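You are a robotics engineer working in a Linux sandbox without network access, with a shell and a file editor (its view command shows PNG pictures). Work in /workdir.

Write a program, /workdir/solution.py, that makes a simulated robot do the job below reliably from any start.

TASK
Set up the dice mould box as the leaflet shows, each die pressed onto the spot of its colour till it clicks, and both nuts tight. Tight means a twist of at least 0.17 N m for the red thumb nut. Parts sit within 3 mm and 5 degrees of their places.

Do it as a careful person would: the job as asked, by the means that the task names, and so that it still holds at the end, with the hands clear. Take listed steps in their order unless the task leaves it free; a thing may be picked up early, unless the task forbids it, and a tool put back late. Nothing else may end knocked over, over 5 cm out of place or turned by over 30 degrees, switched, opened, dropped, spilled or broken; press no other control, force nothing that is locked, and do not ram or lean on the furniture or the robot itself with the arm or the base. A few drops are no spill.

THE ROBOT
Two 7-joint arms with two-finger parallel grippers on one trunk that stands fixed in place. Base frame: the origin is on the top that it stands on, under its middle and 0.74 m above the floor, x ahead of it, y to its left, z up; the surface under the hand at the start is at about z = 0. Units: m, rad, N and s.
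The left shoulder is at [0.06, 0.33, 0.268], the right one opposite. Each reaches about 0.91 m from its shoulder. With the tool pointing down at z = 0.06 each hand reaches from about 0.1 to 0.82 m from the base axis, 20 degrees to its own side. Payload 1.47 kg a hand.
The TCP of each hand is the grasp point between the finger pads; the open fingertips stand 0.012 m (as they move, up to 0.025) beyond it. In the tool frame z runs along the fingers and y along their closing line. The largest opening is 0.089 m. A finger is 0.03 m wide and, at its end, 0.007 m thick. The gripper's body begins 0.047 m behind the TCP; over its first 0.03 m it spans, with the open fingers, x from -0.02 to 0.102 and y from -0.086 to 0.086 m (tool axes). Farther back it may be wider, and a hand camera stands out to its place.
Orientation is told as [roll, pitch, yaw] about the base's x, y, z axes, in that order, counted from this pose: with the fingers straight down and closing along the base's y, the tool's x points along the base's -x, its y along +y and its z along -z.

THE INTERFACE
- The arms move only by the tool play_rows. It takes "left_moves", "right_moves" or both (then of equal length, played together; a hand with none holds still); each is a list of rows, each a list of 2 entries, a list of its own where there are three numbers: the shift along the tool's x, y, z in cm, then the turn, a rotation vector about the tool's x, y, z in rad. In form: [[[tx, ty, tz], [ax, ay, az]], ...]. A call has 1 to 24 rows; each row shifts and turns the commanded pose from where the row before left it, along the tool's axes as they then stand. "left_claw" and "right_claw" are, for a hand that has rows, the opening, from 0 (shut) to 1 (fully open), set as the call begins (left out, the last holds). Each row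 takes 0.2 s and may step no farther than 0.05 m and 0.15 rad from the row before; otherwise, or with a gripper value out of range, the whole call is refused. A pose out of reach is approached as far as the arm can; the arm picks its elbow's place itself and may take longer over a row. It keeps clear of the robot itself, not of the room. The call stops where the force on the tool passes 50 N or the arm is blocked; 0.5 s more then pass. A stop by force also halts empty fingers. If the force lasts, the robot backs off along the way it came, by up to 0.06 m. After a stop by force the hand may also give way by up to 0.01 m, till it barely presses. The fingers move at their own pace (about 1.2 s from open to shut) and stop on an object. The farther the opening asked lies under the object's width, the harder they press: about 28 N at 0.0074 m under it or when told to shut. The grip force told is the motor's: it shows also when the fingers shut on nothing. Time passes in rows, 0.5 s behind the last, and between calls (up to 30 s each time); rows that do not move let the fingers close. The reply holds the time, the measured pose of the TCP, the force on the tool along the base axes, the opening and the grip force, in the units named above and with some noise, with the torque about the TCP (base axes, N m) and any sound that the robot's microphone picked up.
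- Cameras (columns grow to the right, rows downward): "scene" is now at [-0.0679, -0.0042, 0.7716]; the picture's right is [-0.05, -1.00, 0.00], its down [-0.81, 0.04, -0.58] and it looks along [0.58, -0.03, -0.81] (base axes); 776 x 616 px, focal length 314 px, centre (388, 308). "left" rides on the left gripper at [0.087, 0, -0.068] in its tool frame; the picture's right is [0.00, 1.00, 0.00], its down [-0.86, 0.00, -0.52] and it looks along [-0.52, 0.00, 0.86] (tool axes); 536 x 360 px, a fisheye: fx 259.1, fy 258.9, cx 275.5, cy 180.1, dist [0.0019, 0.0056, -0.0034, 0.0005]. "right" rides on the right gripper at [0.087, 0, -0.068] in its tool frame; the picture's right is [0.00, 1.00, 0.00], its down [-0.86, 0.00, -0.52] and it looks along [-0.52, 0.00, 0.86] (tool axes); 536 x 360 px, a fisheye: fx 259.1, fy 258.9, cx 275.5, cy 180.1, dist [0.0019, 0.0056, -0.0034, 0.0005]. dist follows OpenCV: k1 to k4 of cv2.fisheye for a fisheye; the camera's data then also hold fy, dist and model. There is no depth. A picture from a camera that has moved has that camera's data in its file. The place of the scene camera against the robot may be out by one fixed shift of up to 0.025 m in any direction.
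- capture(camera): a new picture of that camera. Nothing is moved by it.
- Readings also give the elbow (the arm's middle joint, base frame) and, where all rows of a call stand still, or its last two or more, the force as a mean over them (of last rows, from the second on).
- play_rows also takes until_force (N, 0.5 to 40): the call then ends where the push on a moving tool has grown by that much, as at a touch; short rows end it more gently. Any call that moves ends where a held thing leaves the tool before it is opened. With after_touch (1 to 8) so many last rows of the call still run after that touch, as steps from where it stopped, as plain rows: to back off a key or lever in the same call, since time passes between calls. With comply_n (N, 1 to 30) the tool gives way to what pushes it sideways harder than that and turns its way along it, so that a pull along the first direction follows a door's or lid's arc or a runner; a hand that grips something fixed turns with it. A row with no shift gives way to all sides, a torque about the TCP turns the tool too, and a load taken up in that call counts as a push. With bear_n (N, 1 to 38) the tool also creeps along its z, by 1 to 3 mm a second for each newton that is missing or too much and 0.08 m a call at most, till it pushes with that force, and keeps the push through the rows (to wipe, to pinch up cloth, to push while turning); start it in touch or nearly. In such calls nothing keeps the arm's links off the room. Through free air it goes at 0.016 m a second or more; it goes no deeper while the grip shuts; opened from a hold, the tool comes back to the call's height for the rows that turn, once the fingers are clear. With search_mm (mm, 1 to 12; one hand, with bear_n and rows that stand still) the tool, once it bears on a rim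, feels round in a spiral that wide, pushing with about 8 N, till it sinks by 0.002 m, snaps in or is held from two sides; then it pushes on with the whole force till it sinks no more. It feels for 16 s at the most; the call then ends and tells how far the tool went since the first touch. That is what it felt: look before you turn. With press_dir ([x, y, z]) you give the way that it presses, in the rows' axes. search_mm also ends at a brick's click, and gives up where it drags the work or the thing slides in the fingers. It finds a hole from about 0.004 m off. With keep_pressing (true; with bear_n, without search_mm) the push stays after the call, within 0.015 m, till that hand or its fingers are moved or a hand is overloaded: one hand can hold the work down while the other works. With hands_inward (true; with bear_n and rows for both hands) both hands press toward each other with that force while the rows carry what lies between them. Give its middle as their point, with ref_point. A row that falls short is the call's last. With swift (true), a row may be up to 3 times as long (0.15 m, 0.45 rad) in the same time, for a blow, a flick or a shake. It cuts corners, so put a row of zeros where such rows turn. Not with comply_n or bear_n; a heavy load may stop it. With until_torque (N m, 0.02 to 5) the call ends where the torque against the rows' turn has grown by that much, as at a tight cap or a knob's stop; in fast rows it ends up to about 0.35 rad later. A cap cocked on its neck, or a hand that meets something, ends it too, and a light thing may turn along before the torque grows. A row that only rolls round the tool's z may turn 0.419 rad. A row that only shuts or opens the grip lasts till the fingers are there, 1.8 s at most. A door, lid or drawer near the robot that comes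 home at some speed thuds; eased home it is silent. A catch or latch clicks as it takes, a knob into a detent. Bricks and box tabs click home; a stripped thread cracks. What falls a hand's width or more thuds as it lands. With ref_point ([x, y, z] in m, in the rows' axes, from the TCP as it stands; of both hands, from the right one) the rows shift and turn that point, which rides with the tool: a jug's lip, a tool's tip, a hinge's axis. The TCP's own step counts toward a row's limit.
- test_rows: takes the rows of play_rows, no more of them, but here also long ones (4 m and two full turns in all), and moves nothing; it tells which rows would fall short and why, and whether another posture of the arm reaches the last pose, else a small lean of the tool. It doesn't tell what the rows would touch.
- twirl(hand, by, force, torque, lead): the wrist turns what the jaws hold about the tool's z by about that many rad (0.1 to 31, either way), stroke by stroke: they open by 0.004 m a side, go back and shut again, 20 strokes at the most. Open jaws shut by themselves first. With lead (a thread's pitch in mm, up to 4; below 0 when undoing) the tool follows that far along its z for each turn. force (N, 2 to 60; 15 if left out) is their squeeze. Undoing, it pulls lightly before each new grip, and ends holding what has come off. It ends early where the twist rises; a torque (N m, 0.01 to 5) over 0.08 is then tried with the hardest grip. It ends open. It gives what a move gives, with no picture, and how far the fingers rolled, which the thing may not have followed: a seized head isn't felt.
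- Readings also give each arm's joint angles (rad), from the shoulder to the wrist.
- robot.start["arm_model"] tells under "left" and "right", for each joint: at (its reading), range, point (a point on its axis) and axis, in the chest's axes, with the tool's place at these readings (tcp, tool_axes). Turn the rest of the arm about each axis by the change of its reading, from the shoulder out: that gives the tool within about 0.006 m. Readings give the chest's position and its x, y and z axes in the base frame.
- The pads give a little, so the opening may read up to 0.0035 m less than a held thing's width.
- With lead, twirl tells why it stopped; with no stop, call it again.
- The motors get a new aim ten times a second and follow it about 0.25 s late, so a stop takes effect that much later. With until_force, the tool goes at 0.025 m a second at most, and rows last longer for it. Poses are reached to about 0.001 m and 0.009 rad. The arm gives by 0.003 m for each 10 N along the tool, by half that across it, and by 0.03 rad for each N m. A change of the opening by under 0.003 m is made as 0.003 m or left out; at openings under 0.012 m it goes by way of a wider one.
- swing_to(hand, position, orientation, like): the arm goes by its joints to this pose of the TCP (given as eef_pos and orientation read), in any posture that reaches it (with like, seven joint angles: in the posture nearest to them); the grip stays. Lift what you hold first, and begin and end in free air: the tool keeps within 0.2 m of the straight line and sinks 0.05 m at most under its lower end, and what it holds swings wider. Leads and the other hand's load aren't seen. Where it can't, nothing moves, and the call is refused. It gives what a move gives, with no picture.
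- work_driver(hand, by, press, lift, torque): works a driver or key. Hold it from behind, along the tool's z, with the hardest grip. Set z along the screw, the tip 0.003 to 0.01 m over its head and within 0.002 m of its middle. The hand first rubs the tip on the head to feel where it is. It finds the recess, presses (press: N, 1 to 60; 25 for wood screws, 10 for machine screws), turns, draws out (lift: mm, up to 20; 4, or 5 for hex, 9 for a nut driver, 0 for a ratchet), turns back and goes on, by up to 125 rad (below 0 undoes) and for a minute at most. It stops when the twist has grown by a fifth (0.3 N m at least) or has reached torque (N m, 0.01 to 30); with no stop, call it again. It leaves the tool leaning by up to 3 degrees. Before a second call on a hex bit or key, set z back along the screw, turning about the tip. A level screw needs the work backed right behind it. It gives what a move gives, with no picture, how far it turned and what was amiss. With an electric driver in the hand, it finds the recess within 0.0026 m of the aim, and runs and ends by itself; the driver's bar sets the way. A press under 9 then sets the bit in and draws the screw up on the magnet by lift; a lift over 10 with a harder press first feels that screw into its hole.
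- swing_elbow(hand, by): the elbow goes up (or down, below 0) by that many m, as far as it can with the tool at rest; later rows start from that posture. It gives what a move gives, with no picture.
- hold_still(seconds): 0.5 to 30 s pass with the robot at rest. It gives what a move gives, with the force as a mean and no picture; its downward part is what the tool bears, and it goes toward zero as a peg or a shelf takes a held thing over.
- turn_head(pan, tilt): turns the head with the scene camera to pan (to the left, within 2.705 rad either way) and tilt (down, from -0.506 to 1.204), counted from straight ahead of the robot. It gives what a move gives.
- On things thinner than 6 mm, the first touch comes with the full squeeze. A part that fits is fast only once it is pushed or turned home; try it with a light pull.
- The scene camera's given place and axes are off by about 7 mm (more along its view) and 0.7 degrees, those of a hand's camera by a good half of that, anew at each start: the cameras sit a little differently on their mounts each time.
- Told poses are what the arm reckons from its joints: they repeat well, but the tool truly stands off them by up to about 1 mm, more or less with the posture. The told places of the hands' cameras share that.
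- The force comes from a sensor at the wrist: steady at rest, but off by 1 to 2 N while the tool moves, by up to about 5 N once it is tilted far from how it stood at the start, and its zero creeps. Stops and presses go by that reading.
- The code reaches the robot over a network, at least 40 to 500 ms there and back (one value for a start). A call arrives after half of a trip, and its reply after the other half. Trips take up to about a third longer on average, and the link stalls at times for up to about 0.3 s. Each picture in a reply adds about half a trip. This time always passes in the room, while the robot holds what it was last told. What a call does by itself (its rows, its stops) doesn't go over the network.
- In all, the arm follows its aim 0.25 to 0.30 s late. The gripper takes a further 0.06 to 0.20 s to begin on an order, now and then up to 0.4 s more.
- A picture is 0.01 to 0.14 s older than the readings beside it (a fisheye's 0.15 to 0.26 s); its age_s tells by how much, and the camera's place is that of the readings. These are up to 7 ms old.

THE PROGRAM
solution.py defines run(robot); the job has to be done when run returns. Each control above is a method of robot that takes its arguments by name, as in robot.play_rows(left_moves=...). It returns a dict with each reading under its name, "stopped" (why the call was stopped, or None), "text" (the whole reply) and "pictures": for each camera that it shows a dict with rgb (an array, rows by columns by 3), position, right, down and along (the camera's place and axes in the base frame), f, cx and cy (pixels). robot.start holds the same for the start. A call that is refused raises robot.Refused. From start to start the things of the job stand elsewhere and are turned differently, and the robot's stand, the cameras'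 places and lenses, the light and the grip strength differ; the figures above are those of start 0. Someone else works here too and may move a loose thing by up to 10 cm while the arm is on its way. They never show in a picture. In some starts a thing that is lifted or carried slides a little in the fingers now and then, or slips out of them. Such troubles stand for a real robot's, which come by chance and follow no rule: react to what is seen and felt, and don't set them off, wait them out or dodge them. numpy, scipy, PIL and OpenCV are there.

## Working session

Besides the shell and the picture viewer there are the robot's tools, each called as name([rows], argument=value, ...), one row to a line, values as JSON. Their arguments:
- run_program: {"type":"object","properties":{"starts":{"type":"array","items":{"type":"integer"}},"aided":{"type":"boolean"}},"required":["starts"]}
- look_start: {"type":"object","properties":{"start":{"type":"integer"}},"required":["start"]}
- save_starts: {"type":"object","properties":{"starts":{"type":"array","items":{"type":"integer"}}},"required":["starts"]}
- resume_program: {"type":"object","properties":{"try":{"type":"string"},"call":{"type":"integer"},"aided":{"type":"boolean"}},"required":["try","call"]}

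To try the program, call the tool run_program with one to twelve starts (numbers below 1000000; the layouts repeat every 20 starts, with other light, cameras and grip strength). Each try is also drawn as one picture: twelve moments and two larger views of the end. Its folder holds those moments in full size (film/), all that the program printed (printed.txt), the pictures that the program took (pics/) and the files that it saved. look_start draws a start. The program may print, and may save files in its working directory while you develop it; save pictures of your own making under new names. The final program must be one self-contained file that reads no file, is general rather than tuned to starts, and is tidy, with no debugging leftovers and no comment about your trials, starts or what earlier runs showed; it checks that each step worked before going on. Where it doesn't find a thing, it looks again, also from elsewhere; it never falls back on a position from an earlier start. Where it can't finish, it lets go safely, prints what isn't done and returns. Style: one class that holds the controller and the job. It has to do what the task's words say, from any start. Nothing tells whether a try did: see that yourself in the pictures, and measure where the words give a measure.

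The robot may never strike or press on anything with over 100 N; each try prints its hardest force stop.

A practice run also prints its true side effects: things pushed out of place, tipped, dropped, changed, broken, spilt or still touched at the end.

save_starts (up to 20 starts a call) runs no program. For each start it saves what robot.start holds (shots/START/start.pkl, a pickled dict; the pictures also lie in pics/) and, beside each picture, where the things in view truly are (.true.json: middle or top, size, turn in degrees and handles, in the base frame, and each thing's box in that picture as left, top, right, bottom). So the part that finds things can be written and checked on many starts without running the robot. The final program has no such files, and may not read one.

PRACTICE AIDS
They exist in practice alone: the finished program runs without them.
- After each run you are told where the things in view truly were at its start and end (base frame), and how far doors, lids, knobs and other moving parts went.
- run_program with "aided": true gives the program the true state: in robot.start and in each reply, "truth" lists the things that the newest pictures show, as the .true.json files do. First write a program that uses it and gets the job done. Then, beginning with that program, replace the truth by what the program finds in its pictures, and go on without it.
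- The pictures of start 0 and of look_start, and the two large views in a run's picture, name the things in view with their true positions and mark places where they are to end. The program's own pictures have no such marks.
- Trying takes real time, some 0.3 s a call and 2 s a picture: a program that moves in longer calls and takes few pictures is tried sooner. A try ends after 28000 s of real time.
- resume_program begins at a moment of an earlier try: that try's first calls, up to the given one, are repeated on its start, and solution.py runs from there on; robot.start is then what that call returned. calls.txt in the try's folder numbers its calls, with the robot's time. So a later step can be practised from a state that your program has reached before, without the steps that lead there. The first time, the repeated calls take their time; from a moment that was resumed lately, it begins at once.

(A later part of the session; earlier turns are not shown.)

```bash
cd /workdir && ls && ls dev tmp old && wc -l dev/*.py && md5sum old/final_a.py solution.py && ls runs | tail -8
```

```text
__pycache__
dev
old
pics
runs
shots
solution.py
start0
tmp
dev:
ctl.py
dbg.py
geo.py
job.py
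mk.sh
parts.py
probe.py
resume.py
see.py
stop.py
vis.py

old:
base.py
cam.py
ctl.py
dbg.py
dev_019
dev_025
dev_026
dev_029
dev_039
dev_a
dv.py
e1.py
e_assembly.py
final_a.py
geo.py
parts.py
vis.py

tmp:
a.png
b.png
ba.py
ba0.pkl
c1.py
col.py
e1.py
e2.py
e3.py
e4.py
e5.py
e6.py
e7.py
e8.py
ed.py
ev.sh
f2.py
fin.py
fitdice.py
ld.py
leaf.py
lg.sh
m.py
m0.png
m10.png
mk2.sh
mo0.txt
mo11.txt
mo14.txt
mo16.txt
mo18.txt
mo19.txt
mo2.txt
mo3.txt
mo5.txt
mo7.txt
mock.py
mock0
mock11
mock14
mock16
mock18
mock19
mock2
mock3
mock5
mock7
mont.py
o0.txt
o1.txt
o2.txt
off.py
p1.py
p2.py
pr.py
q1.py
q10.py
q2.py
q3.py
q4.py
q5.py
q6.py
q7.py
q8.py
q9.py
res.py
sb.sh
sol_015.py
sol_019.py
stat.py
sw.py
sw2.py
t1.py
t2.py
t3.py
t4.py
t5.py
t6.py
t7.py
t8.py
t9.py
u1.py
u2.py
u3.py
u4.py
u5.py
u6.py
u7.py
u8.py
v.py
w1.pkl
w1.py
w2.py
w3.py
w4.py
w5.py
w6.py
w7.py
w8.py
world0.pkl
world11.pkl
world14.pkl
world16.pkl
world18.pkl
world19.pkl
world2.pkl
world3.pkl
world5.pkl
world7.pkl
wrap.py
x1.py
x2.py
y1.py
y2.py
y3.py
y4.py
y5.py
y6.py
y7.py
y8.py
z1.py
z10.py
z11.py
z12.py
z13.py
z14.py
z15.py
z16.py
z17.py
z18.py
z2.py
z3.py
z4.py
z5.py
z6.py
z7.py
z8.py
z9.py
   320 dev/ctl.py
   103 dev/dbg.py
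   124 dev/geo.py
   613 dev/job.py
   177 dev/parts.py
    36 dev/probe.py
    14 dev/resume.py
   432 dev/see.py
     4 dev/stop.py
   255 dev/vis.py
  2078 total
8e3d3bb6f16c20178c336fa7432a534b  old/final_a.py
59cfffc0e1005d7571da60b2f61defc5  solution.py
042_start117
042_start118
043_start119
043_start120
043_start121
043_start122
044_start118
044_start138
```

```bash
cd /workdir && cat dev/ctl.py
```

```text
class MouldBoxJob:
    """The controller and the job. A step that goes wrong raises RuntimeError and is tried again."""

    def __init__(self, robot):
        self.robot, self.now = robot, robot.start
        self.arms = {hand: self.describe_arm(hand) for hand in HANDS}
        self.steps = [[Bag(kind=kind, pose=flat_pose(x * MM, y * MM, np.radians(yaw), z * MM),
                           filled=None, tried=False, doubtful=False) for kind, x, y, z, yaw in step] for step in STEPS]
        self.seats = [seat for step in self.steps for seat in step]
        self.base = self.leaflet = self.rack = self.table = self.free_table = None
        self.loose, self.misses, self.postures = [], [], {}
        self.clicks, self.failures, self.tight = 0, 0, False

    def describe_arm(self, hand):
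        model = {k: np.array(v, float) for k, v in self.now["arm_model"][hand].items()}
        chest = pose(self.now["chest position"], np.array(self.now["chest axes"]).T)
        return Bag(zero=model["at"], limits=model["range"], points=carry(chest, model["point"]),
                   axes=model["axis"] @ chest[:3, :3].T, tool=chest @ pose(model["tcp"], model["tool_axes"].T),
                   aim=self.tool(hand), opening=FULL_OPEN, load=None, retreat=None, eye=np.zeros(7), gain=None)

    # ------------------------------------------------------------------ readings

    def tool(self, hand):
        rot = Rotation.from_euler("xyz", self.now[hand + "_orientation"]).as_matrix() @ DOWN
        return pose(self.now[hand + "_eef_pos"], rot)

    def joints(self, hand):
        return np.array(self.now[hand + "_joint angles"])

    def width(self, hand):
        return self.now[hand + "_grip_width"]

    def force(self, hand):
        return np.array(self.now.get(hand + "_mean force", self.now[hand + "_wrist_force"]))

    # ------------------------------------------------------------------ kinematics

    def forward(self, hand, q):
        """Tool pose at these joint angles, with each joint's point and axis."""
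        arm = self.arms[hand]
        rot, shift, points, axes = np.eye(3), np.zeros(3), [], []
        for point, axis, angle in zip(arm.points, arm.axes, q - arm.zero):
            points.append(rot @ point + shift)
            axes.append(rot @ axis)
            rot = rot @ turn(axis * angle)
            shift = points[-1] - rot @ point
        return pose(shift, rot) @ arm.tool, np.array(points), np.array(axes)

    def posture(self, hand, target):
        """Joint angles, elbow up, that reach a tool pose with the arm clear of the leaflet; else None."""
        q = self.solved(hand, target)[0]
        return q if q is not None and self.leaflet_gap(hand, target) > 0.06 else None

    def leaflet_gap(self, hand, target):
        """How far the middle line of an arm that reaches a tool pose stays from the leaflet."""
        if self.leaflet is None:
            return np.inf
        limb = carry(inv(self.leaflet), self.solved(hand, target)[1]) / MM
        return (np.c_[limb, np.ones(len(limb))] @ STAND.faces[0].T).max(1).min() * MM

    def solved(self, hand, target):
        key = hand, (np.round(target, 4) + 0.0).tobytes()
        if key not in self.postures:
            self.postures[key] = self.solve(hand, target)
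        return self.postures[key]

    def solve(self, hand, target):
        """Joint angles for a tool pose, with room to spare at each joint, and points along the arm."""
        arm = self.arms[hand]
        wrist = target[:3, 3] - WRIST * target[:3, 2] - arm.points[0]
        if not 0.1 < norm(wrist) < 0.73 or abs(wrist[1] + arm.points[0, 1]) > max(ELBOW_ROOM, abs(target[1, 3]) + 0.02):
            return None, None
        q = np.array([heading(wrist) * np.sign(arm.axes[0, 2]), 0.2, 0, 1.7, 0, 1.3, 0])
        tool, _, axes = self.forward(hand, q)
        twist = tool[:3, :3].T @ target[:3, :3]
        q[6] = np.arctan2(twist[1, 0] - twist[0, 1], twist[0, 0] + twist[1, 1]) * np.sign(axes[6] @ tool[:3, 2])
        free = [0, 1, 3, 4, 5, 6]
        for _ in range(25):
            tool, points, axes = self.forward(hand, q)
            error = np.r_[target[:3, 3] - tool[:3, 3], 0.3 * cv2.Rodrigues(target[:3, :3] @ tool[:3, :3].T)[0][:, 0]]
            if norm(error) < 3e-4:
                q[6] = wrap(q[6])
                inside = (q > arm.limits[:, 0] + 0.12).all() and (q < arm.limits[:, 1] - 0.12).all()
                forearm, other = np.linspace(points[3], points[5], 8), self.arms[OTHER[hand]].points[0]
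                rooms = ((forearm, other, 0.2), (wrist + arm.points[0], other, 0.175),
                         (forearm, MAST, 0.11), (forearm[:1], MAST, 0.15))
                clear = all(norm((limb - foot)[..., :2]).min() > room for limb, foot, room in rooms)
                limb = np.vstack([np.linspace(points[1], points[3], 8)[3:], forearm])
                return q if inside and clear and q[3] > 0.5 and q[5] > 0.15 else None, limb
            jac = np.c_[np.cross(axes, tool[:3, 3] - points), 0.3 * axes][free].T
            step = jac.T @ np.linalg.solve(jac @ jac.T + 1e-4 * np.eye(6), error)
            q[free] += step / max(1, abs(step).max() / 0.5)
        return None, None

    # ------------------------------------------------------------------ clearance

    def seated(self, but=None):
        """The parts on the base, as (shape, pose) pairs."""
        return [(PARTS[seat.kind].shape, self.base @ seat.filled) for seat in self.seats
                if seat.filled is not None and seat is not but]

    def obstacles(self, but=None):
        """Points on all that a hand must not touch, but for one loose part or seat."""
        things = [(PARTS[thing.kind].shape, thing.pose) for thing in self.loose if thing is not but]
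        if self.base is not None:
            things += [(PLATE, self.base), (RODS, self.base)] + self.seated(but)
        if self.leaflet is not None:
            things.append((STAND, self.leaflet))
        if self.rack is not None:
            things.append((RACK, self.rack))
        columns = [(arm.points[0] * [1, 1, 0], 0.07, 0.34) for arm in self.arms.values()] + [(MAST, 0.06, 0.7)]
        return np.vstack([carry(at, shape.cloud) for shape, at in things]
                         + [foot + ring(radius, z) for foot, radius, top in columns for z in np.arange(0, top, 0.02)])

    @staticmethod
    def hand_cloud(opening):
        return np.vstack([grid(*[np.linspace(a, b, int((b - a) / (0.005 if k < 6 else 0.016)) + 2)
                                 for a, b in limits.reshape(3, 2)])
                          for k, limits in enumerate(gripper_boxes(opening))])

    @staticmethod
    def clearance(tool, opening, points, load=None):
        """Room between a hand, with what it carries, and some points or the table."""
        boxes = gripper_boxes(opening)
        if load is not None:
            held = carry(load.hold, PARTS[load.kind].shape.points)
            boxes = np.vstack([boxes, np.c_[held.min(0), held.max(0)].ravel()])
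        lowest = tool[2, 3] + np.minimum(boxes[4:, 0::2] * tool[2, :3], boxes[4:, 1::2] * tool[2, :3]).sum(1).min()
        return min(box_gap(boxes, carry(inv(tool), points)), lowest)

    def strain(self, hand, tool, opening, points, room=5 * MM, load=None):
        """How awkward it is for a hand to come to a pose along its fingers; infinite if it cannot."""
        q = self.posture(hand, tool)
        if q is None or self.posture(hand, backed(tool, 0.06)) is None:
            return np.inf
        gap = min(self.clearance(tool, opening, points, load),
                  self.clearance(backed(tool, 0.06), opening, points) - 3 * MM)
        return (0.2 * abs(q[6]) + 3 * max(abs(q[6]) - 2.4, 0) + 4 * max(0.8 - q[3], 0) + 3 * max(0.55 - q[5], 0)
                + 30 * max(0.18 - backed(tool, WRIST)[2, 3], 0) + 40 * max(0.12 - self.leaflet_gap(hand, tool), 0)
                + 1.5 * max(1 - gap / room, 0) + 2 * max(-gap / MM, 0))

    # ------------------------------------------------------------------ motion

    def call(self, control, **arguments):
        """Works one of the robot's controls and takes its readings; gives the reason if it stopped early."""
        try:
            self.now = getattr(self.robot, control)(**arguments)
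        except self.robot.Refused as refusal:
            raise RuntimeError(f"{control} was refused: {refusal}") from None
        self.clicks += any(sound in str(self.now.get("heard")) for sound in ("snap", "click"))
        stop = self.now["stopped"] or ""
        for hand, arm in self.arms.items():
            if "left the tool" in stop and hand + " hand" in stop:
                arm.load = None
        return stop

    def rows(self, hand, poses):
        """The rows that lead a hand through some poses, as an argument for the robot."""
        steps = [inv(a) @ b for a, b in zip([self.arms[hand].aim] + poses, poses)]
        return {hand + "_moves": [[(step[:3, 3] * 100).tolist(), turn_vec(step[:3, :3]).tolist()] for step in steps]}

    def verdict(self, hand, poses):
        """What the robot says of some poses for an arm as it stands now."""
        try:
            return self.robot.test_rows(**self.rows(hand, poses[::-(len(poses) // 24 + 1)][::-1]))["text"]
        except self.robot.Refused:
            return "fall short"

    def in_reach(self, hand, poses):
        return "fall short" not in self.verdict(hand, poses)

    def barred(self, hand, tool):
        """Whether no posture reaches a pose, even with the other arm out of the way."""
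        self.park(OTHER[hand])
        return "no clear posture" in self.verdict(hand, [tool])

    def play(self, hand, poses, opening=None, expect="as was asked", **options):
        """Plays one row for each pose; tells whether they ended early, for a reason with the words expected."""
        arm = self.arms[hand]
        if opening is not None:
            arm.opening = opening
            options[hand + "_claw"] = float(np.clip(opening / FULL_OPEN, 0, 1))
        while poses:
            trail = [arm.aim] + poses[:24]
            stop = self.call("play_rows", **self.rows(hand, poses[:24]), **options)
            shift, angle = apart(self.tool(hand), trail[-1])
            astray = (shift > 2.5 * MM or angle > 0.03) and norm(self.force(hand)) < 3
            arm.aim = self.tool(hand) if stop or astray else trail[-1]
            if not stop and astray and shift > 0.02:
                stop = "the arm was blocked short of its way"
            if stop and ("left the tool" in stop or expect not in stop):
                if "blocked" in stop:
                    arm.retreat = trail[max(np.argmin([sum(apart(at, arm.aim)) for at in trail]) - 3, 0)]
                raise RuntimeError(stop)
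            if stop:
                return True
            poses = (self.line(arm.aim, poses[24]) if astray and poses[24:] else poses[24:25]) + poses[25:]
        return False

    @staticmethod
    def line(start, end, step=0.035):
        """Poses along the straight way, eased at both ends."""
        rot, shift = turn_vec(start[:3, :3].T @ end[:3, :3]), end[:3, 3] - start[:3, 3]
        count = int(np.ceil(1.25 * max(norm(shift) / step, norm(rot) / 0.13, 1e-3)))
        return [pose(start[:3, 3] + s * shift, start[:3, :3] @ turn(s * rot)) for s in eased(count)]

    def move(self, hand, target, step=0.035, **options):
        return self.play(hand, self.line(self.arms[hand].aim, target, step), **options)

    def lift(self, hand, by, step=0.035, **options):
        return self.move(hand, raised(self.arms[hand].aim, by), step, **options)

    def grip(self, hand, opening):
        self.play(hand, [self.arms[hand].aim], opening)

    def trim(self, hand, target):
        """Nudges the aim till the measured pose is at the target."""
        for within in (0.4 * MM, 0.6 * MM, 0.9 * MM):
            tool, aim = self.tool(hand), self.arms[hand].aim
            off, rot = target[:3, 3] - tool[:3, 3], turn_vec(target[:3, :3] @ tool[:3, :3].T)
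            if norm(off * [1, 1, 0.4]) < within and norm(rot) < 0.01:
                break
            self.move(hand, pose(aim[:3, 3] + 0.6 * off, turn(0.6 * rot) @ aim[:3, :3]))

    def swing(self, hand, target):
        """Goes by the joints to a pose in free air, into the usual posture."""
        orientation = Rotation.from_matrix(target[:3, :3] @ DOWN).as_euler("xyz")
        stop = self.call("swing_to", hand=hand, position=target[:3, 3].tolist(),
                         orientation=orientation.tolist(), like=self.posture(hand, target).tolist())
        self.arms[hand].aim = self.tool(hand) if stop else target
        if stop:
            raise RuntimeError(stop)

    def sweep(self, hand, start, end, q0, q1, bulge, step):
        """Poses along a bowed line, turned the way that the joints go from q0 to q1."""
        ends = [turn_vec(self.forward(hand, q)[0][:3, :3].T @ at[:3, :3]) for q, at in ((q0, start), (q1, end))]

        def at(s):
            rot = self.forward(hand, q0 + s * (q1 - q0))[0][:3, :3] @ turn((1 - s) * ends[0] + s * ends[1])
            return pose(start[:3, 3] + s * (end[:3, 3] - start[:3, 3]) + 4 * s * (1 - s) * bulge, rot)

        probe = [at(s) for s in np.linspace(0, 1, 9)]
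        rate = 8 * np.max([apart(a, b) for a, b in zip(probe, probe[1:])], 0)
        return [at(s) for s in eased(int(np.ceil(1.25 * max(rate[0] / step, rate[1] / 0.14, 1e-3))))]

    def limb(self, hand, q):
        """Points along an arm, from the elbow to the TCP."""
        tool, points, _ = self.forward(hand, q)
        return np.vstack([np.linspace(points[3], points[5], 9), np.linspace(points[5], tool[:3, 3], 6)])

    def arm_gap(self, hand, q):
        """How far an arm at these joint angles is from the other one."""
        return norm(self.limb(hand, q)[:, None] - self.limb(OTHER[hand], self.joints(OTHER[hand]))).min()

    def face(self, hand, target):
        """Swings a parked arm round towards a low pose, since rows alone would let its elbow sag aside."""
        arm = self.arms[hand]
        outward = SIDE[hand] * np.degrees(heading(backed(target, WRIST)[:3, 3] - arm.points[0]))
        if apart(arm.aim, self.station(hand, *PARK))[0] < 0.01 and target[2, 3] < 0.22 and outward < 15:
            arc = [self.station(hand, PARK[0], bearing, 0.36) for bearing in np.linspace(PARK[1], max(outward, -60), 5)]
            if all(q is not None and self.arm_gap(hand, q) > 0.22 for q in (self.posture(hand, at) for at in arc)):
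                self.swing(hand, arc[-1])

    def routes(self, hand, target, opening):
        """Ways to a pose, the lowest and straightest first, each with the room that it leaves."""
        arm, other = self.arms[hand], OTHER[hand]
        start, q0, q1 = arm.aim, self.posture(hand, arm.aim), self.posture(hand, target)
        cramped = q0 is None or abs(q0[6] - self.joints(hand)[6]) > 2.5
        q0 = self.joints(hand) if cramped else q0
        points = np.vstack([self.obstacles(), carry(self.tool(other), self.hand_cloud(self.width(other)))])
        least = min(3 * MM, self.clearance(raised(start, 0.1), opening, points, arm.load)) - MM
        across = unit(np.cross(UP, target[:3, 3] - start[:3, 3]))
        heights = (0.07, 0.1, 0.12, 0.14, 0.17, 0.2, 0.25, 0.33, 0.38)
        bulges = (0, 0.06, -0.06, 0.13, -0.13, 0.22, -0.22)
        slants = (0, 1)[:1 + (max(start[2, 2], target[2, 2]) > -0.98)]
        for height, bulge, slant in sorted(itertools.product(heights, bulges, slants),
                                           key=lambda w: w[0] + 0.6 * abs(w[1]) + 0.12 * w[2]):
            a, b = ((backed if slant else raised)(at, max(height - at[2, 3], 0)) for at in (start, target))
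            path = self.sweep(hand, a, b, q0, q1, bulge * across, 0.04 if arm.load else 0.047)
            gap = min(self.clearance(at, opening, points, arm.load) for at in [a] + path)
            easy = (self.posture(hand, at) is not None for at in path[1:-1:2])
            if gap > least and all(itertools.dropwhile(lambda fine: cramped and not fine, easy)):
                rise = self.line(start, a) if start[2, 3] < height else []
                descent = self.line(b, target) if target[2, 3] < height else []
                yield Bag(gap=gap, poses=rise + path + descent)

    def travel(self, hand, target, opening=None):
        """Goes to a pose by the lowest way that clears everything and that the arm can follow."""
        if self.posture(hand, target) is None:
            raise RuntimeError("a pose is out of reach")
        if np.dot(apart(self.arms[hand].aim, target), (1, 0.1)) < 4 * MM:
            return self.move(hand, target, opening=opening)
        self.face(hand, target)
        tight, doubtful = [], []
        for route in self.routes(hand, target, max(self.width(hand), opening or 0)):
            if route.gap < (18 if self.arms[hand].load else 14) * MM:
                tight.append(route)
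            elif len(doubtful) < 20 and self.in_reach(hand, route.poses):
                return self.play(hand, route.poses, opening)
            else:
                doubtful.append(route)
        tight.sort(key=lambda route: -route.gap)
        if not tight + doubtful:
            raise RuntimeError("no clear way to go")
        route = next((route for route in tight[:20] if self.in_reach(hand, route.poses)), (doubtful + tight)[0])
        self.play(hand, route.poses, opening)

    def station(self, hand, radius, outward, z, tilt=0.0):
        """A tool pose by its distance and bearing from the shoulder; tilt leans the camera's view outward."""
        shoulder = flat_pose(*self.arms[hand].points[0, :2], SIDE[hand] * np.radians(outward))
        return shoulder @ pose([radius, 0, z], turn(-LEFT * np.radians(tilt))) @ tool_down([0, 0, 0], np.pi)

    def park(self, hand):
        """Takes a hand out of the other's way and sets its elbow right."""
        target = self.station(hand, *PARK)
        if apart(self.arms[hand].aim, target)[0] > 0.01:
            self.travel(hand, target)
        if abs(self.joints(hand) - self.posture(hand, target)).max() > 0.45:
            self.swing(hand, target)
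```

```bash
cd /workdir && sed -n 1,330p dev/job.py
```

```text
    # ------------------------------------------------------------------ choosing

    @staticmethod
    def grasps(thing):
        """Ways to take a part: a grip that is ready for its seat if it stands upright, and pinches from above."""
        part = PARTS[thing.kind]
        at = max((thing.pose @ flip for flip in part.flips), key=lambda at: at[2, 2])
        if "wall" in thing.kind and at[2, 2] < 0.1:
            at = turned_about(carry(at, part.middle), turn(np.cross(at[:3, 2], at[:3, 2] * [1, 1, 0]))) @ at
        upright, pinches, ways = bool(at[2, 2] > 0.8), part.pinches, []
        if upright:
            ways = [Bag(kind=thing.kind, tool=at @ grip, hold=inv(grip), width=part.width, ready=True, upright=True,
                        cost=40 * (1 + grip[2, 2])) for grip in part.grips]
            pinches = [(carry(grip, UP * (finger_tip(part.width) - 8 * MM)), grip[:3, 1], part.width, 4)
                       for grip in part.grips]
        floor, rot = carry(at, part.shape.points)[:, 2].min(), at[:3, :3]
        for (point, across, width, cost), sign, lean in itertools.product(pinches, (1, -1)[:2 - upright],
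                                                                          (0.3, -0.3, 0)[:3 - upright]):
            line = sign * (rot @ across if across is not None else unit(np.cross(rot[:, 2], UP + 0.01 * rot[:, 0])))
            if abs(line[2]) < 0.6:
                along = turn(line * lean) @ unit(line * line[2] - UP)
                tool = pose(carry(at, point), np.c_[np.cross(line, along), line, along])
                tips = carry(tool, grid((-15 * MM, 15 * MM), (-width / 2 - 0.012, width / 2 + 0.012), (0,)))
                depth = min(8 * MM, (tips[:, 2].min() - floor - MM) / -along[2])
                tool = backed(tool, finger_tip(width) - depth)
                behind = carry(inv(tool) @ at, part.middle)[0] < -2 * MM
                passes = box_gap(gripper_boxes(width + 8 * MM)[:2], carry(inv(tool) @ at, part.shape.cloud)) > 0
                if passes and depth > min(0.15 * width, carry(at, point)[2] - floor - 1.5 * MM):
                    ways.append(Bag(kind=thing.kind, tool=tool, hold=inv(tool) @ at, width=width, ready=False,
                                    upright=upright, cost=cost + 2 * abs(lean) + 0.8 * behind))
        return ways

    @staticmethod
    def rough_grasps(thing):
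        """Ways to take a small part anyhow, only to bring it to a better place."""
        part, ways = PARTS[thing.kind], []
        cloud, middle = carry(thing.pose, part.shape.cloud), carry(thing.pose, part.middle)
        floor = cloud[:, 2].min()
        for yaw, lean in itertools.product(np.arange(16) * np.pi / 8, (0, 0.35, -0.35, 0.65, -0.65)):
            tool = pose(middle, turn(UP * yaw) @ turn(LEFT * lean) @ DOWN) @ pose(-AHEAD * 14 * MM * lean)
            local = carry(inv(tool), cloud)
            sides = local[abs(local[:, 0]) < 15 * MM, 1]
            width, lowest = np.ptp(sides), tool[2, 3] - 15 * MM * abs(np.sin(lean))
            depth = min(5 * MM, (lowest - floor - MM) / np.cos(lean))
            tool = tool @ pose([0, sides.min() + width / 2, depth - finger_tip(width)])
            if width < 0.05 and depth > 0:
                ways.append(Bag(kind=thing.kind, tool=tool, hold=inv(tool) @ thing.pose, width=width, ready=False,
                                upright=True, cost=4 + abs(lean) + 100 * width))
        return ways

    def seating(self, hand, seat, hold, points):
        """The easiest of a part's like poses in its seat for a hand that holds it so."""
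        part = PARTS[seat.kind]
        costs = [self.strain(hand, self.base @ seat.pose @ spin @ inv(hold), part.width + 6 * MM, points)
                 for spin in part.spins]
        return Bag(cost=min(costs), goal=seat.pose @ part.spins[np.argmin(costs)])

    def ways(self, seat, thing, hands):
        """The ways for some hands to fetch a part for a seat, each with its cost; rough ones only if all
        else is awkward."""
        part, everything, points, ways = PARTS[seat.kind], self.obstacles(), self.obstacles(thing), []
        reach = {(hand, k): min(self.seating(hand, seat, inv(grip), everything).cost, 8)
                 for hand in HANDS for k, grip in enumerate(part.grips if seat.kind == "frame" else part.grips[:1])}
        for grasps in (self.grasps, self.rough_grasps):
            for (k, way), hand, play in itertools.product(enumerate(grasps(thing)), hands, (16, 8)):
                onward = reach.get((hand, k), reach[hand, 0]) if way.ready else 3 + reach[OTHER[hand], 0]
                shift, angle = apart(self.tool(hand), way.tool)
                cost = way.cost + onward + 0.5 * (play < 16) + shift + 0.25 * angle + 2 * max(0.4 - thing.score, 0)
                cost += self.strain(hand, way.tool, way.width + play * MM, points)
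                cost += sum(2.5 + 2 * (apart(tool, way.tool)[1] < 0.2)
                            for tool in self.misses if apart(tool, way.tool)[0] < 0.015)
                ways.append(Bag(**{**vars(way), "cost": cost}, thing=thing, hand=hand, opening=way.width + play * MM,
                                weighed=way.upright))
            if norm(part.shape.points).max() > 0.06 or any(way.cost < AWKWARD for way in ways):
                break
        return ways

    def choose(self, seat, things, hands):
        """The easiest way to fetch one of some parts for a seat, a fallen one first; the other hand is then parked."""
        ways = [way for thing in things for way in self.ways(seat, thing, hands)]
        for way in ways if not all(thing.rests for thing in things) else ():
            way.cost += AWKWARD * bool(way.thing.rests)
        while min((way.cost for way in ways), default=np.inf) < 35:
            way = min(ways, key=lambda way: way.cost)
            if not way.weighed:
                way.cost, way.weighed = way.cost + 5 * (not self.second_grips(way)[1]), True
            elif self.barred(way.hand, way.tool):
                way.cost = np.inf
            else:
                return way
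        raise RuntimeError(f"no {seat.kind} part is in reach")

    def room_at(self, x, y):
        """How far the table is bare round a point."""
        return self.free_table[abs(MAP_X - x).argmin(), abs(MAP_Y - y).argmin()]

    def second_grips(self, load):
        """The end of a held part that is the freer, and the grips on it that clear the hand, each with a cost."""
        part = PARTS[load.kind]
        cloud = np.vstack([self.hand_cloud(load.width + extra) for extra in (0, 12 * MM)])
        gaps = np.array([[box_gap(gripper_boxes(part.width + 12 * MM), carry(inv(load.hold @ flip @ grip), cloud))
                          for grip in part.grips] for flip in part.flips])
        flip, gaps = part.flips[gaps.max(1).argmax()], gaps[gaps.max(1).argmax()]
        return flip, [(grip, 1.5 * max(1 - gap / (4 * MM), 0) + 10 * (1 + grip[2, 2]))
                      for grip, gap in zip(part.grips, gaps) if gap > 0.3 * MM]

    def plan_meeting(self, giver):
        """Where a hand offers its load, and the other's grip on it; None if the hands would clash."""
        taker, load = OTHER[giver], self.arms[giver].load
        part, points = PARTS[load.kind], self.obstacles()
        flip, grips = self.second_grips(load)
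        if not grips:
            return None
        facing = (load.hold @ flip @ part.grips[0])[:3, 2]
        across = unit(UP - facing)
        side = unit(np.cross(UP + facing - 0.05 * AHEAD, across))
        here, middle = self.tool(giver)[:3, 3], carry(load.hold, part.middle)
        places = [(2 * norm(here[:2] - (x, y)) + 25 * max(0.07 - self.room_at(x, y), 0), x, y)
                  for x in np.arange(0.24, 0.66, 0.05) for y in np.arange(-0.45, 0.46, 0.05)]
        options = sorted((cost + 9 * z + 0.6 * abs(yaw) + 0.7 * abs(roll), x, y, z, yaw, roll) for cost, x, y in places
                         for z in (0.045, 0.075, 0.11, 0.17) for yaw in (0, 0.4, -0.4, 0.8, -0.8)
                         for roll in (0, 0.4, -0.4, 1.57, -1.57))
        best, tried = Bag(cost=9), 0
        for cost, x, y, z, yaw, roll in options:
            if cost > best.cost - 0.9 or tried > (200 if best.cost < 9 else 3000):
                break
            rot = (turn(UP * (yaw - SIDE[giver] * np.pi / 2)) @ turn(AHEAD * (np.pi + roll))
                   @ np.array([across, side, np.cross(across, side)]))
            offer = pose((x, y, z) - rot @ middle, rot)
            second = offer @ load.hold @ flip
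            if all(norm(tool[:3, 3] - 0.3 * tool[:3, 2] - self.arms[hand].points[0]) < 0.72
                   for hand, tool in ((giver, offer), (taker, second @ grips[0][0]))):
                tried += 1
                cost += self.strain(giver, offer, load.width + 12 * MM, points, 20 * MM, load)
                for grip, squeeze in grips if cost < best.cost else ():
                    total = cost + squeeze + self.strain(taker, second @ grip, part.width + 12 * MM, points, 20 * MM)
                    if total < best.cost:
                        best = Bag(cost=total, offer=offer, flip=flip, grip=grip)
        return best if best.cost < 9 else None

    def pushes(self, wall):
        """Ways to push a fallen wall by a low edge, each till it is free or something would be in the way."""
        part, points = PARTS[wall.kind], self.obstacles(wall)
        cloud, middle = carry(wall.pose, part.shape.cloud), carry(wall.pose, part.middle)
        shadow, normal = KDTree(cloud[:, :2]), wall.pose[:3, 1] * np.sign(wall.pose[2, 1])

        def near(shift, margin):
            return shadow.query((points - shift)[:, :2], distance_upper_bound=margin)[0] < margin

        def hindered(shift):
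            above = (points - shift - middle) @ normal > 4 * MM
            return (near(shift, 3 * MM) & ~near(0, 6 * MM) & above).any()

        for axis, sign, yaw, aside in itertools.product((0, 2), (1, -1), range(4), (0, 12 * MM, -12 * MM)):
            way = unit(sign * wall.pose[:3, axis] * [1, 1, 0])
            along = (cloud - middle) @ way
            floor = cloud[along < along.min() + 5 * MM, 2].min()
            spot = middle * [1, 1, 0] + (along.min() - (21, 13)[yaw % 2] * MM) * way + aside * np.cross(UP, way)
            tool = tool_down(spot + UP * (floor + finger_tip(0) + 3 * MM), heading(way) + yaw * np.pi / 2)
            shift = np.zeros(3)
            while (norm(shift) < 0.18 and self.clearance(pose(shift) @ tool, 0, points) > MM
                   and near(shift, 0.025).any() and not hindered(shift)):
                shift = shift + 4 * MM * way
            if norm(shift) > 0.015 and floor < cloud[:, 2].min() + 3 * MM:
                cost = 8 * norm(shift) + 60 * abs(aside) - 0.5 * (yaw % 2) + 3 * near(shift, 0.025).any()
                yield Bag(tool=tool, shift=shift - 4 * MM * way, cost=cost)

    # ------------------------------------------------------------------ handling

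    def approach(self, hand, tool):
        """Brings the open fingers round a part, and gives up if they meet anything on the way."""
        if self.move(hand, tool, 4 * MM, until_force=5):
            if apart(self.tool(hand), tool)[0] > 7 * MM:
                self.move(hand, backed(self.arms[hand].aim, 0.03))
                raise RuntimeError("the fingers met something")
            self.sink(hand, tool, 3)
            self.move(hand, backed(self.arms[hand].aim, MM))

    def sink(self, hand, target, force, step=1.5 * MM):
        """Goes slowly towards a pose till a touch; tells whether there was one."""
        start = self.arms[hand].aim
        count = int(apart(start, target)[0] / step) + 1
        poses = [pose(point, target[:3, :3]) for point in np.linspace(start[:3, 3], target[:3, 3], count + 1)[1:]]
        return self.play(hand, poses, until_force=force)

    def take(self, hand, way):
        """Shuts the fingers on a part and notes how it sits in them."""
        opening = self.arms[hand].opening
        self.grip(hand, 0)
        if not 0.6 * min(way.width, 0.02 if way.upright else 1) < self.width(hand) < way.width + 3.5 * MM:
            self.let_go(hand, opening)
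            raise RuntimeError(f"the fingers did not get the {way.kind} part")
        off = inv(self.tool(hand)) @ way.tool
        hold = pose(off[:3, 3] * [1, 0, 1], turn(turn_vec(off[:3, :3]) * LEFT)) @ way.hold
        self.arms[hand].load = Bag(kind=way.kind, hold=hold, width=self.width(hand), ready=way.ready,
                                   upright=way.upright, taken=way.tool)

    def let_go(self, hand, opening, back=0.05):
        self.arms[hand].load = None
        self.grip(hand, opening)
        self.move(hand, backed(self.arms[hand].aim, back), 0.02)

    def fetch(self, seat):
        """Picks up a part for a seat; gives the hand that holds it. A grasp that fails is avoided later."""
        way = self.choose(seat, self.things(seat.kind), HANDS)
        hand, thing = way.hand, way.thing
        try:
            if "wall" in thing.kind and way.upright and not thing.views:
                sides = [backed(way.tool, 0.06) @ pose(LEFT * side) for side in (0.07, -0.07)]
                side = min(sides, key=lambda view: self.strain(hand, view, way.opening, self.obstacles(), 20 * MM))
                thing.views = [self.alone(self.look_from(hand, side, way.opening), thing.kind, thing)]
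            for _ in range(3):
                view = backed(way.tool, 0.05)
                self.travel(hand, view, way.opening)
                self.inspect(hand, thing)
                way = self.choose(seat, [thing], [hand])
                shift, angle = apart(view, backed(way.tool, 0.05))
                if shift < 10 * MM and angle < 0.4:
                    break
            self.move(hand, backed(way.tool, 0.04), opening=way.opening)
            self.approach(hand, way.tool)
            if np.ptp(carry(thing.pose, PARTS[thing.kind].shape.points)[:, 2]) < 8 * MM:
                self.grip(hand, way.width + 5 * MM)
                self.sink(hand, raised(self.arms[hand].aim, -3 * MM), 2, 0.7 * MM)
            self.take(hand, way)
        except RuntimeError:
            self.misses.append(way.tool)
            self.failures += 1
            raise
        self.loose, self.failures = [other for other in self.loose if other is not thing], 0
        return hand

    def shove(self, wall):
        """Pushes a wall whose edges the fingers cannot get round into a new place; tells whether it did."""
        points, best = self.obstacles(wall), Bag(cost=15)
        for push, hand in itertools.product(self.pushes(wall), HANDS):
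            cost = push.cost + max(self.strain(hand, at, 0, points) for at in (push.tool, pose(push.shift) @ push.tool))
            cost += 4 * sum(apart(tool, push.tool)[0] < 0.015 for tool in self.misses)
            best = Bag(cost=cost, push=push, hand=hand) if cost < best.cost else best
        if best.cost == 15:
            return False
        hand, push = best.hand, best.push
        self.misses.append(push.tool)
        self.park(OTHER[hand])
        self.travel(hand, raised(push.tool, 0.04), 0.0)
        self.approach(hand, push.tool)
        self.sink(hand, raised(self.arms[hand].aim, -6 * MM), 2, 0.7 * MM)
        self.lift(hand, 2 * MM)
        self.move(hand, pose(push.shift) @ self.arms[hand].aim, 4 * MM, until_force=8)
        self.lift(hand, 0.04)
        return True

    def hand_over(self, giver, meeting):
        """Passes a part to the other hand, which takes it ready for its seat."""
        taker, load = OTHER[giver], self.arms[giver].load
        part = PARTS[load.kind]

        def target():
            return self.tool(giver) @ load.hold @ meeting.flip @ meeting.grip

        self.travel(giver, meeting.offer)
        cams = [self.look(giver)]
        self.refit_load(giver, cams)
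        self.travel(taker, backed(target(), 0.06), part.width + 12 * MM)
        self.move(taker, backed(target(), 0.035))
        if not self.refit_load(giver, cams + [self.look(taker)]):
            raise RuntimeError(f"the {load.kind} part sits askew in the fingers")
        self.move(taker, backed(target(), 0.025))
        self.trim(taker, backed(target(), 0.025))
        self.approach(taker, self.arms[taker].aim @ pose(UP * 0.025))
        self.take(taker, Bag(kind=load.kind, tool=target(), hold=inv(meeting.grip), width=part.width,
                             ready=True, upright=True))
        self.let_go(giver, load.width + 12 * MM)
        self.park(giver)

    def set_down(self, hand):
        """Puts a load on the bare table where both hands reach it; an upright wall or a nut on its rim is
        tipped over."""
        load = self.arms[hand].load
        part, points = PARTS[load.kind], self.obstacles()
        rot = load.hold[:3, :3].T if load.ready else load.taken[:3, :3]
        tipped = "wall" in load.kind if load.upright else load.kind == "nut"
        if tipped:
            rot = DOWN @ turn(AHEAD * 0.6 if load.upright else LEFT * 1.05 * np.sign(load.hold[0, 2]))
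        held = carry(pose(rot=rot) @ load.hold, part.shape.points)
        fingers = carry(pose(rot=rot), self.hand_cloud(load.width))
        middle = (held.min(0) + held.max(0)) / 2
        over = pose([-middle[0], -middle[1], -min(held[:, 2].min(), fingers[:, 2].min())], rot)
        room = norm((held - middle)[:, :2]).max() + 0.05
        spots = sorted((30 * max(room - self.room_at(x, y), 0) + norm(self.tool(hand)[:2, 3] - (x, y))
                        + sum(12 * max(abs(norm(arm.points[0, :2] - (x, y)) - 0.47) - 0.13, 0)
                              for arm in self.arms.values())
                        + 12 * max(0.28 - x, 0), x, y)
                       for x in np.arange(0.1, 0.75, 0.025)
                       for y in np.arange(-0.5, 0.5, 0.025) if self.room_at(x, y) > room - 0.04)
        options = [(cost, flat_pose(x, y, yaw)) for cost, x, y in spots[:40] for yaw in np.arange(8) * np.pi / 4]
        costs = [cost + self.strain(hand, spot @ over, load.width + 12 * MM, points, 15 * MM)
                 + 100 * max(0.03 - box_gap(np.c_[held.min(0), held.max(0)].reshape(1, 6),
                                            carry(inv(spot @ pose(over[:3, 3])), points)), 0)
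                 for cost, spot in options]
        if min(costs, default=np.inf) == np.inf:
            raise RuntimeError("there is no room to set a part down")
        spot = options[np.argmin(costs)][1]
        self.travel(hand, raised(spot @ over, 0.02))
        self.sink(hand, raised(spot @ over, -3 * MM), 2.5)
        at = self.tool(hand) @ load.hold
        self.let_go(hand, load.width + 12 * MM)
        if tipped:
            return self.survey(load.kind)
        rests = min(part.rests,
                    key=lambda rests: min(abs(rests[0].pose[2, 2] - (at @ flip)[2, 2]) for flip in part.flips))
        self.loose.append(Bag(kind=load.kind, pose=at, score=1, rests=rests, views=[]))

    def press(self, hand, most):
        """Pushes straight down, step by step, till a click or the most force; the arm's give is allowed for."""
        arm, clicks, zero, start = self.arms[hand], self.clicks, self.force(hand), self.tool(hand)
        tool, points, axes = self.forward(hand, self.joints(hand))
        jac = np.c_[np.cross(axes, tool[:3, 3] - points), axes]
        give = JOINT_GIVE * jac[:, 2] @ jac + np.r_[TOOL_GIVE * UP, 0, 0, 0]
        for _ in range(10):
            push = self.force(hand) - zero
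            if self.clicks > clicks or push[2] > most - 2 or self.tool(hand)[2, 3] < start[2, 3] - 6 * MM:
                break
            step = -min(7, most - push[2]) * give + np.r_[1.5 * TOOL_GIVE * push[:2], 0, 0, 0, 0]
            if self.play(hand, [pose(arm.aim[:3, 3] + step[:3], turn(step[3:]) @ arm.aim[:3, :3])] * 2,
                         expect="blocked"):
                break
        self.move(hand, pose(self.tool(hand)[:3, 3], start[:3, :3]), 6 * MM)

    def feel_top(self, hand, kind, place, above):
```

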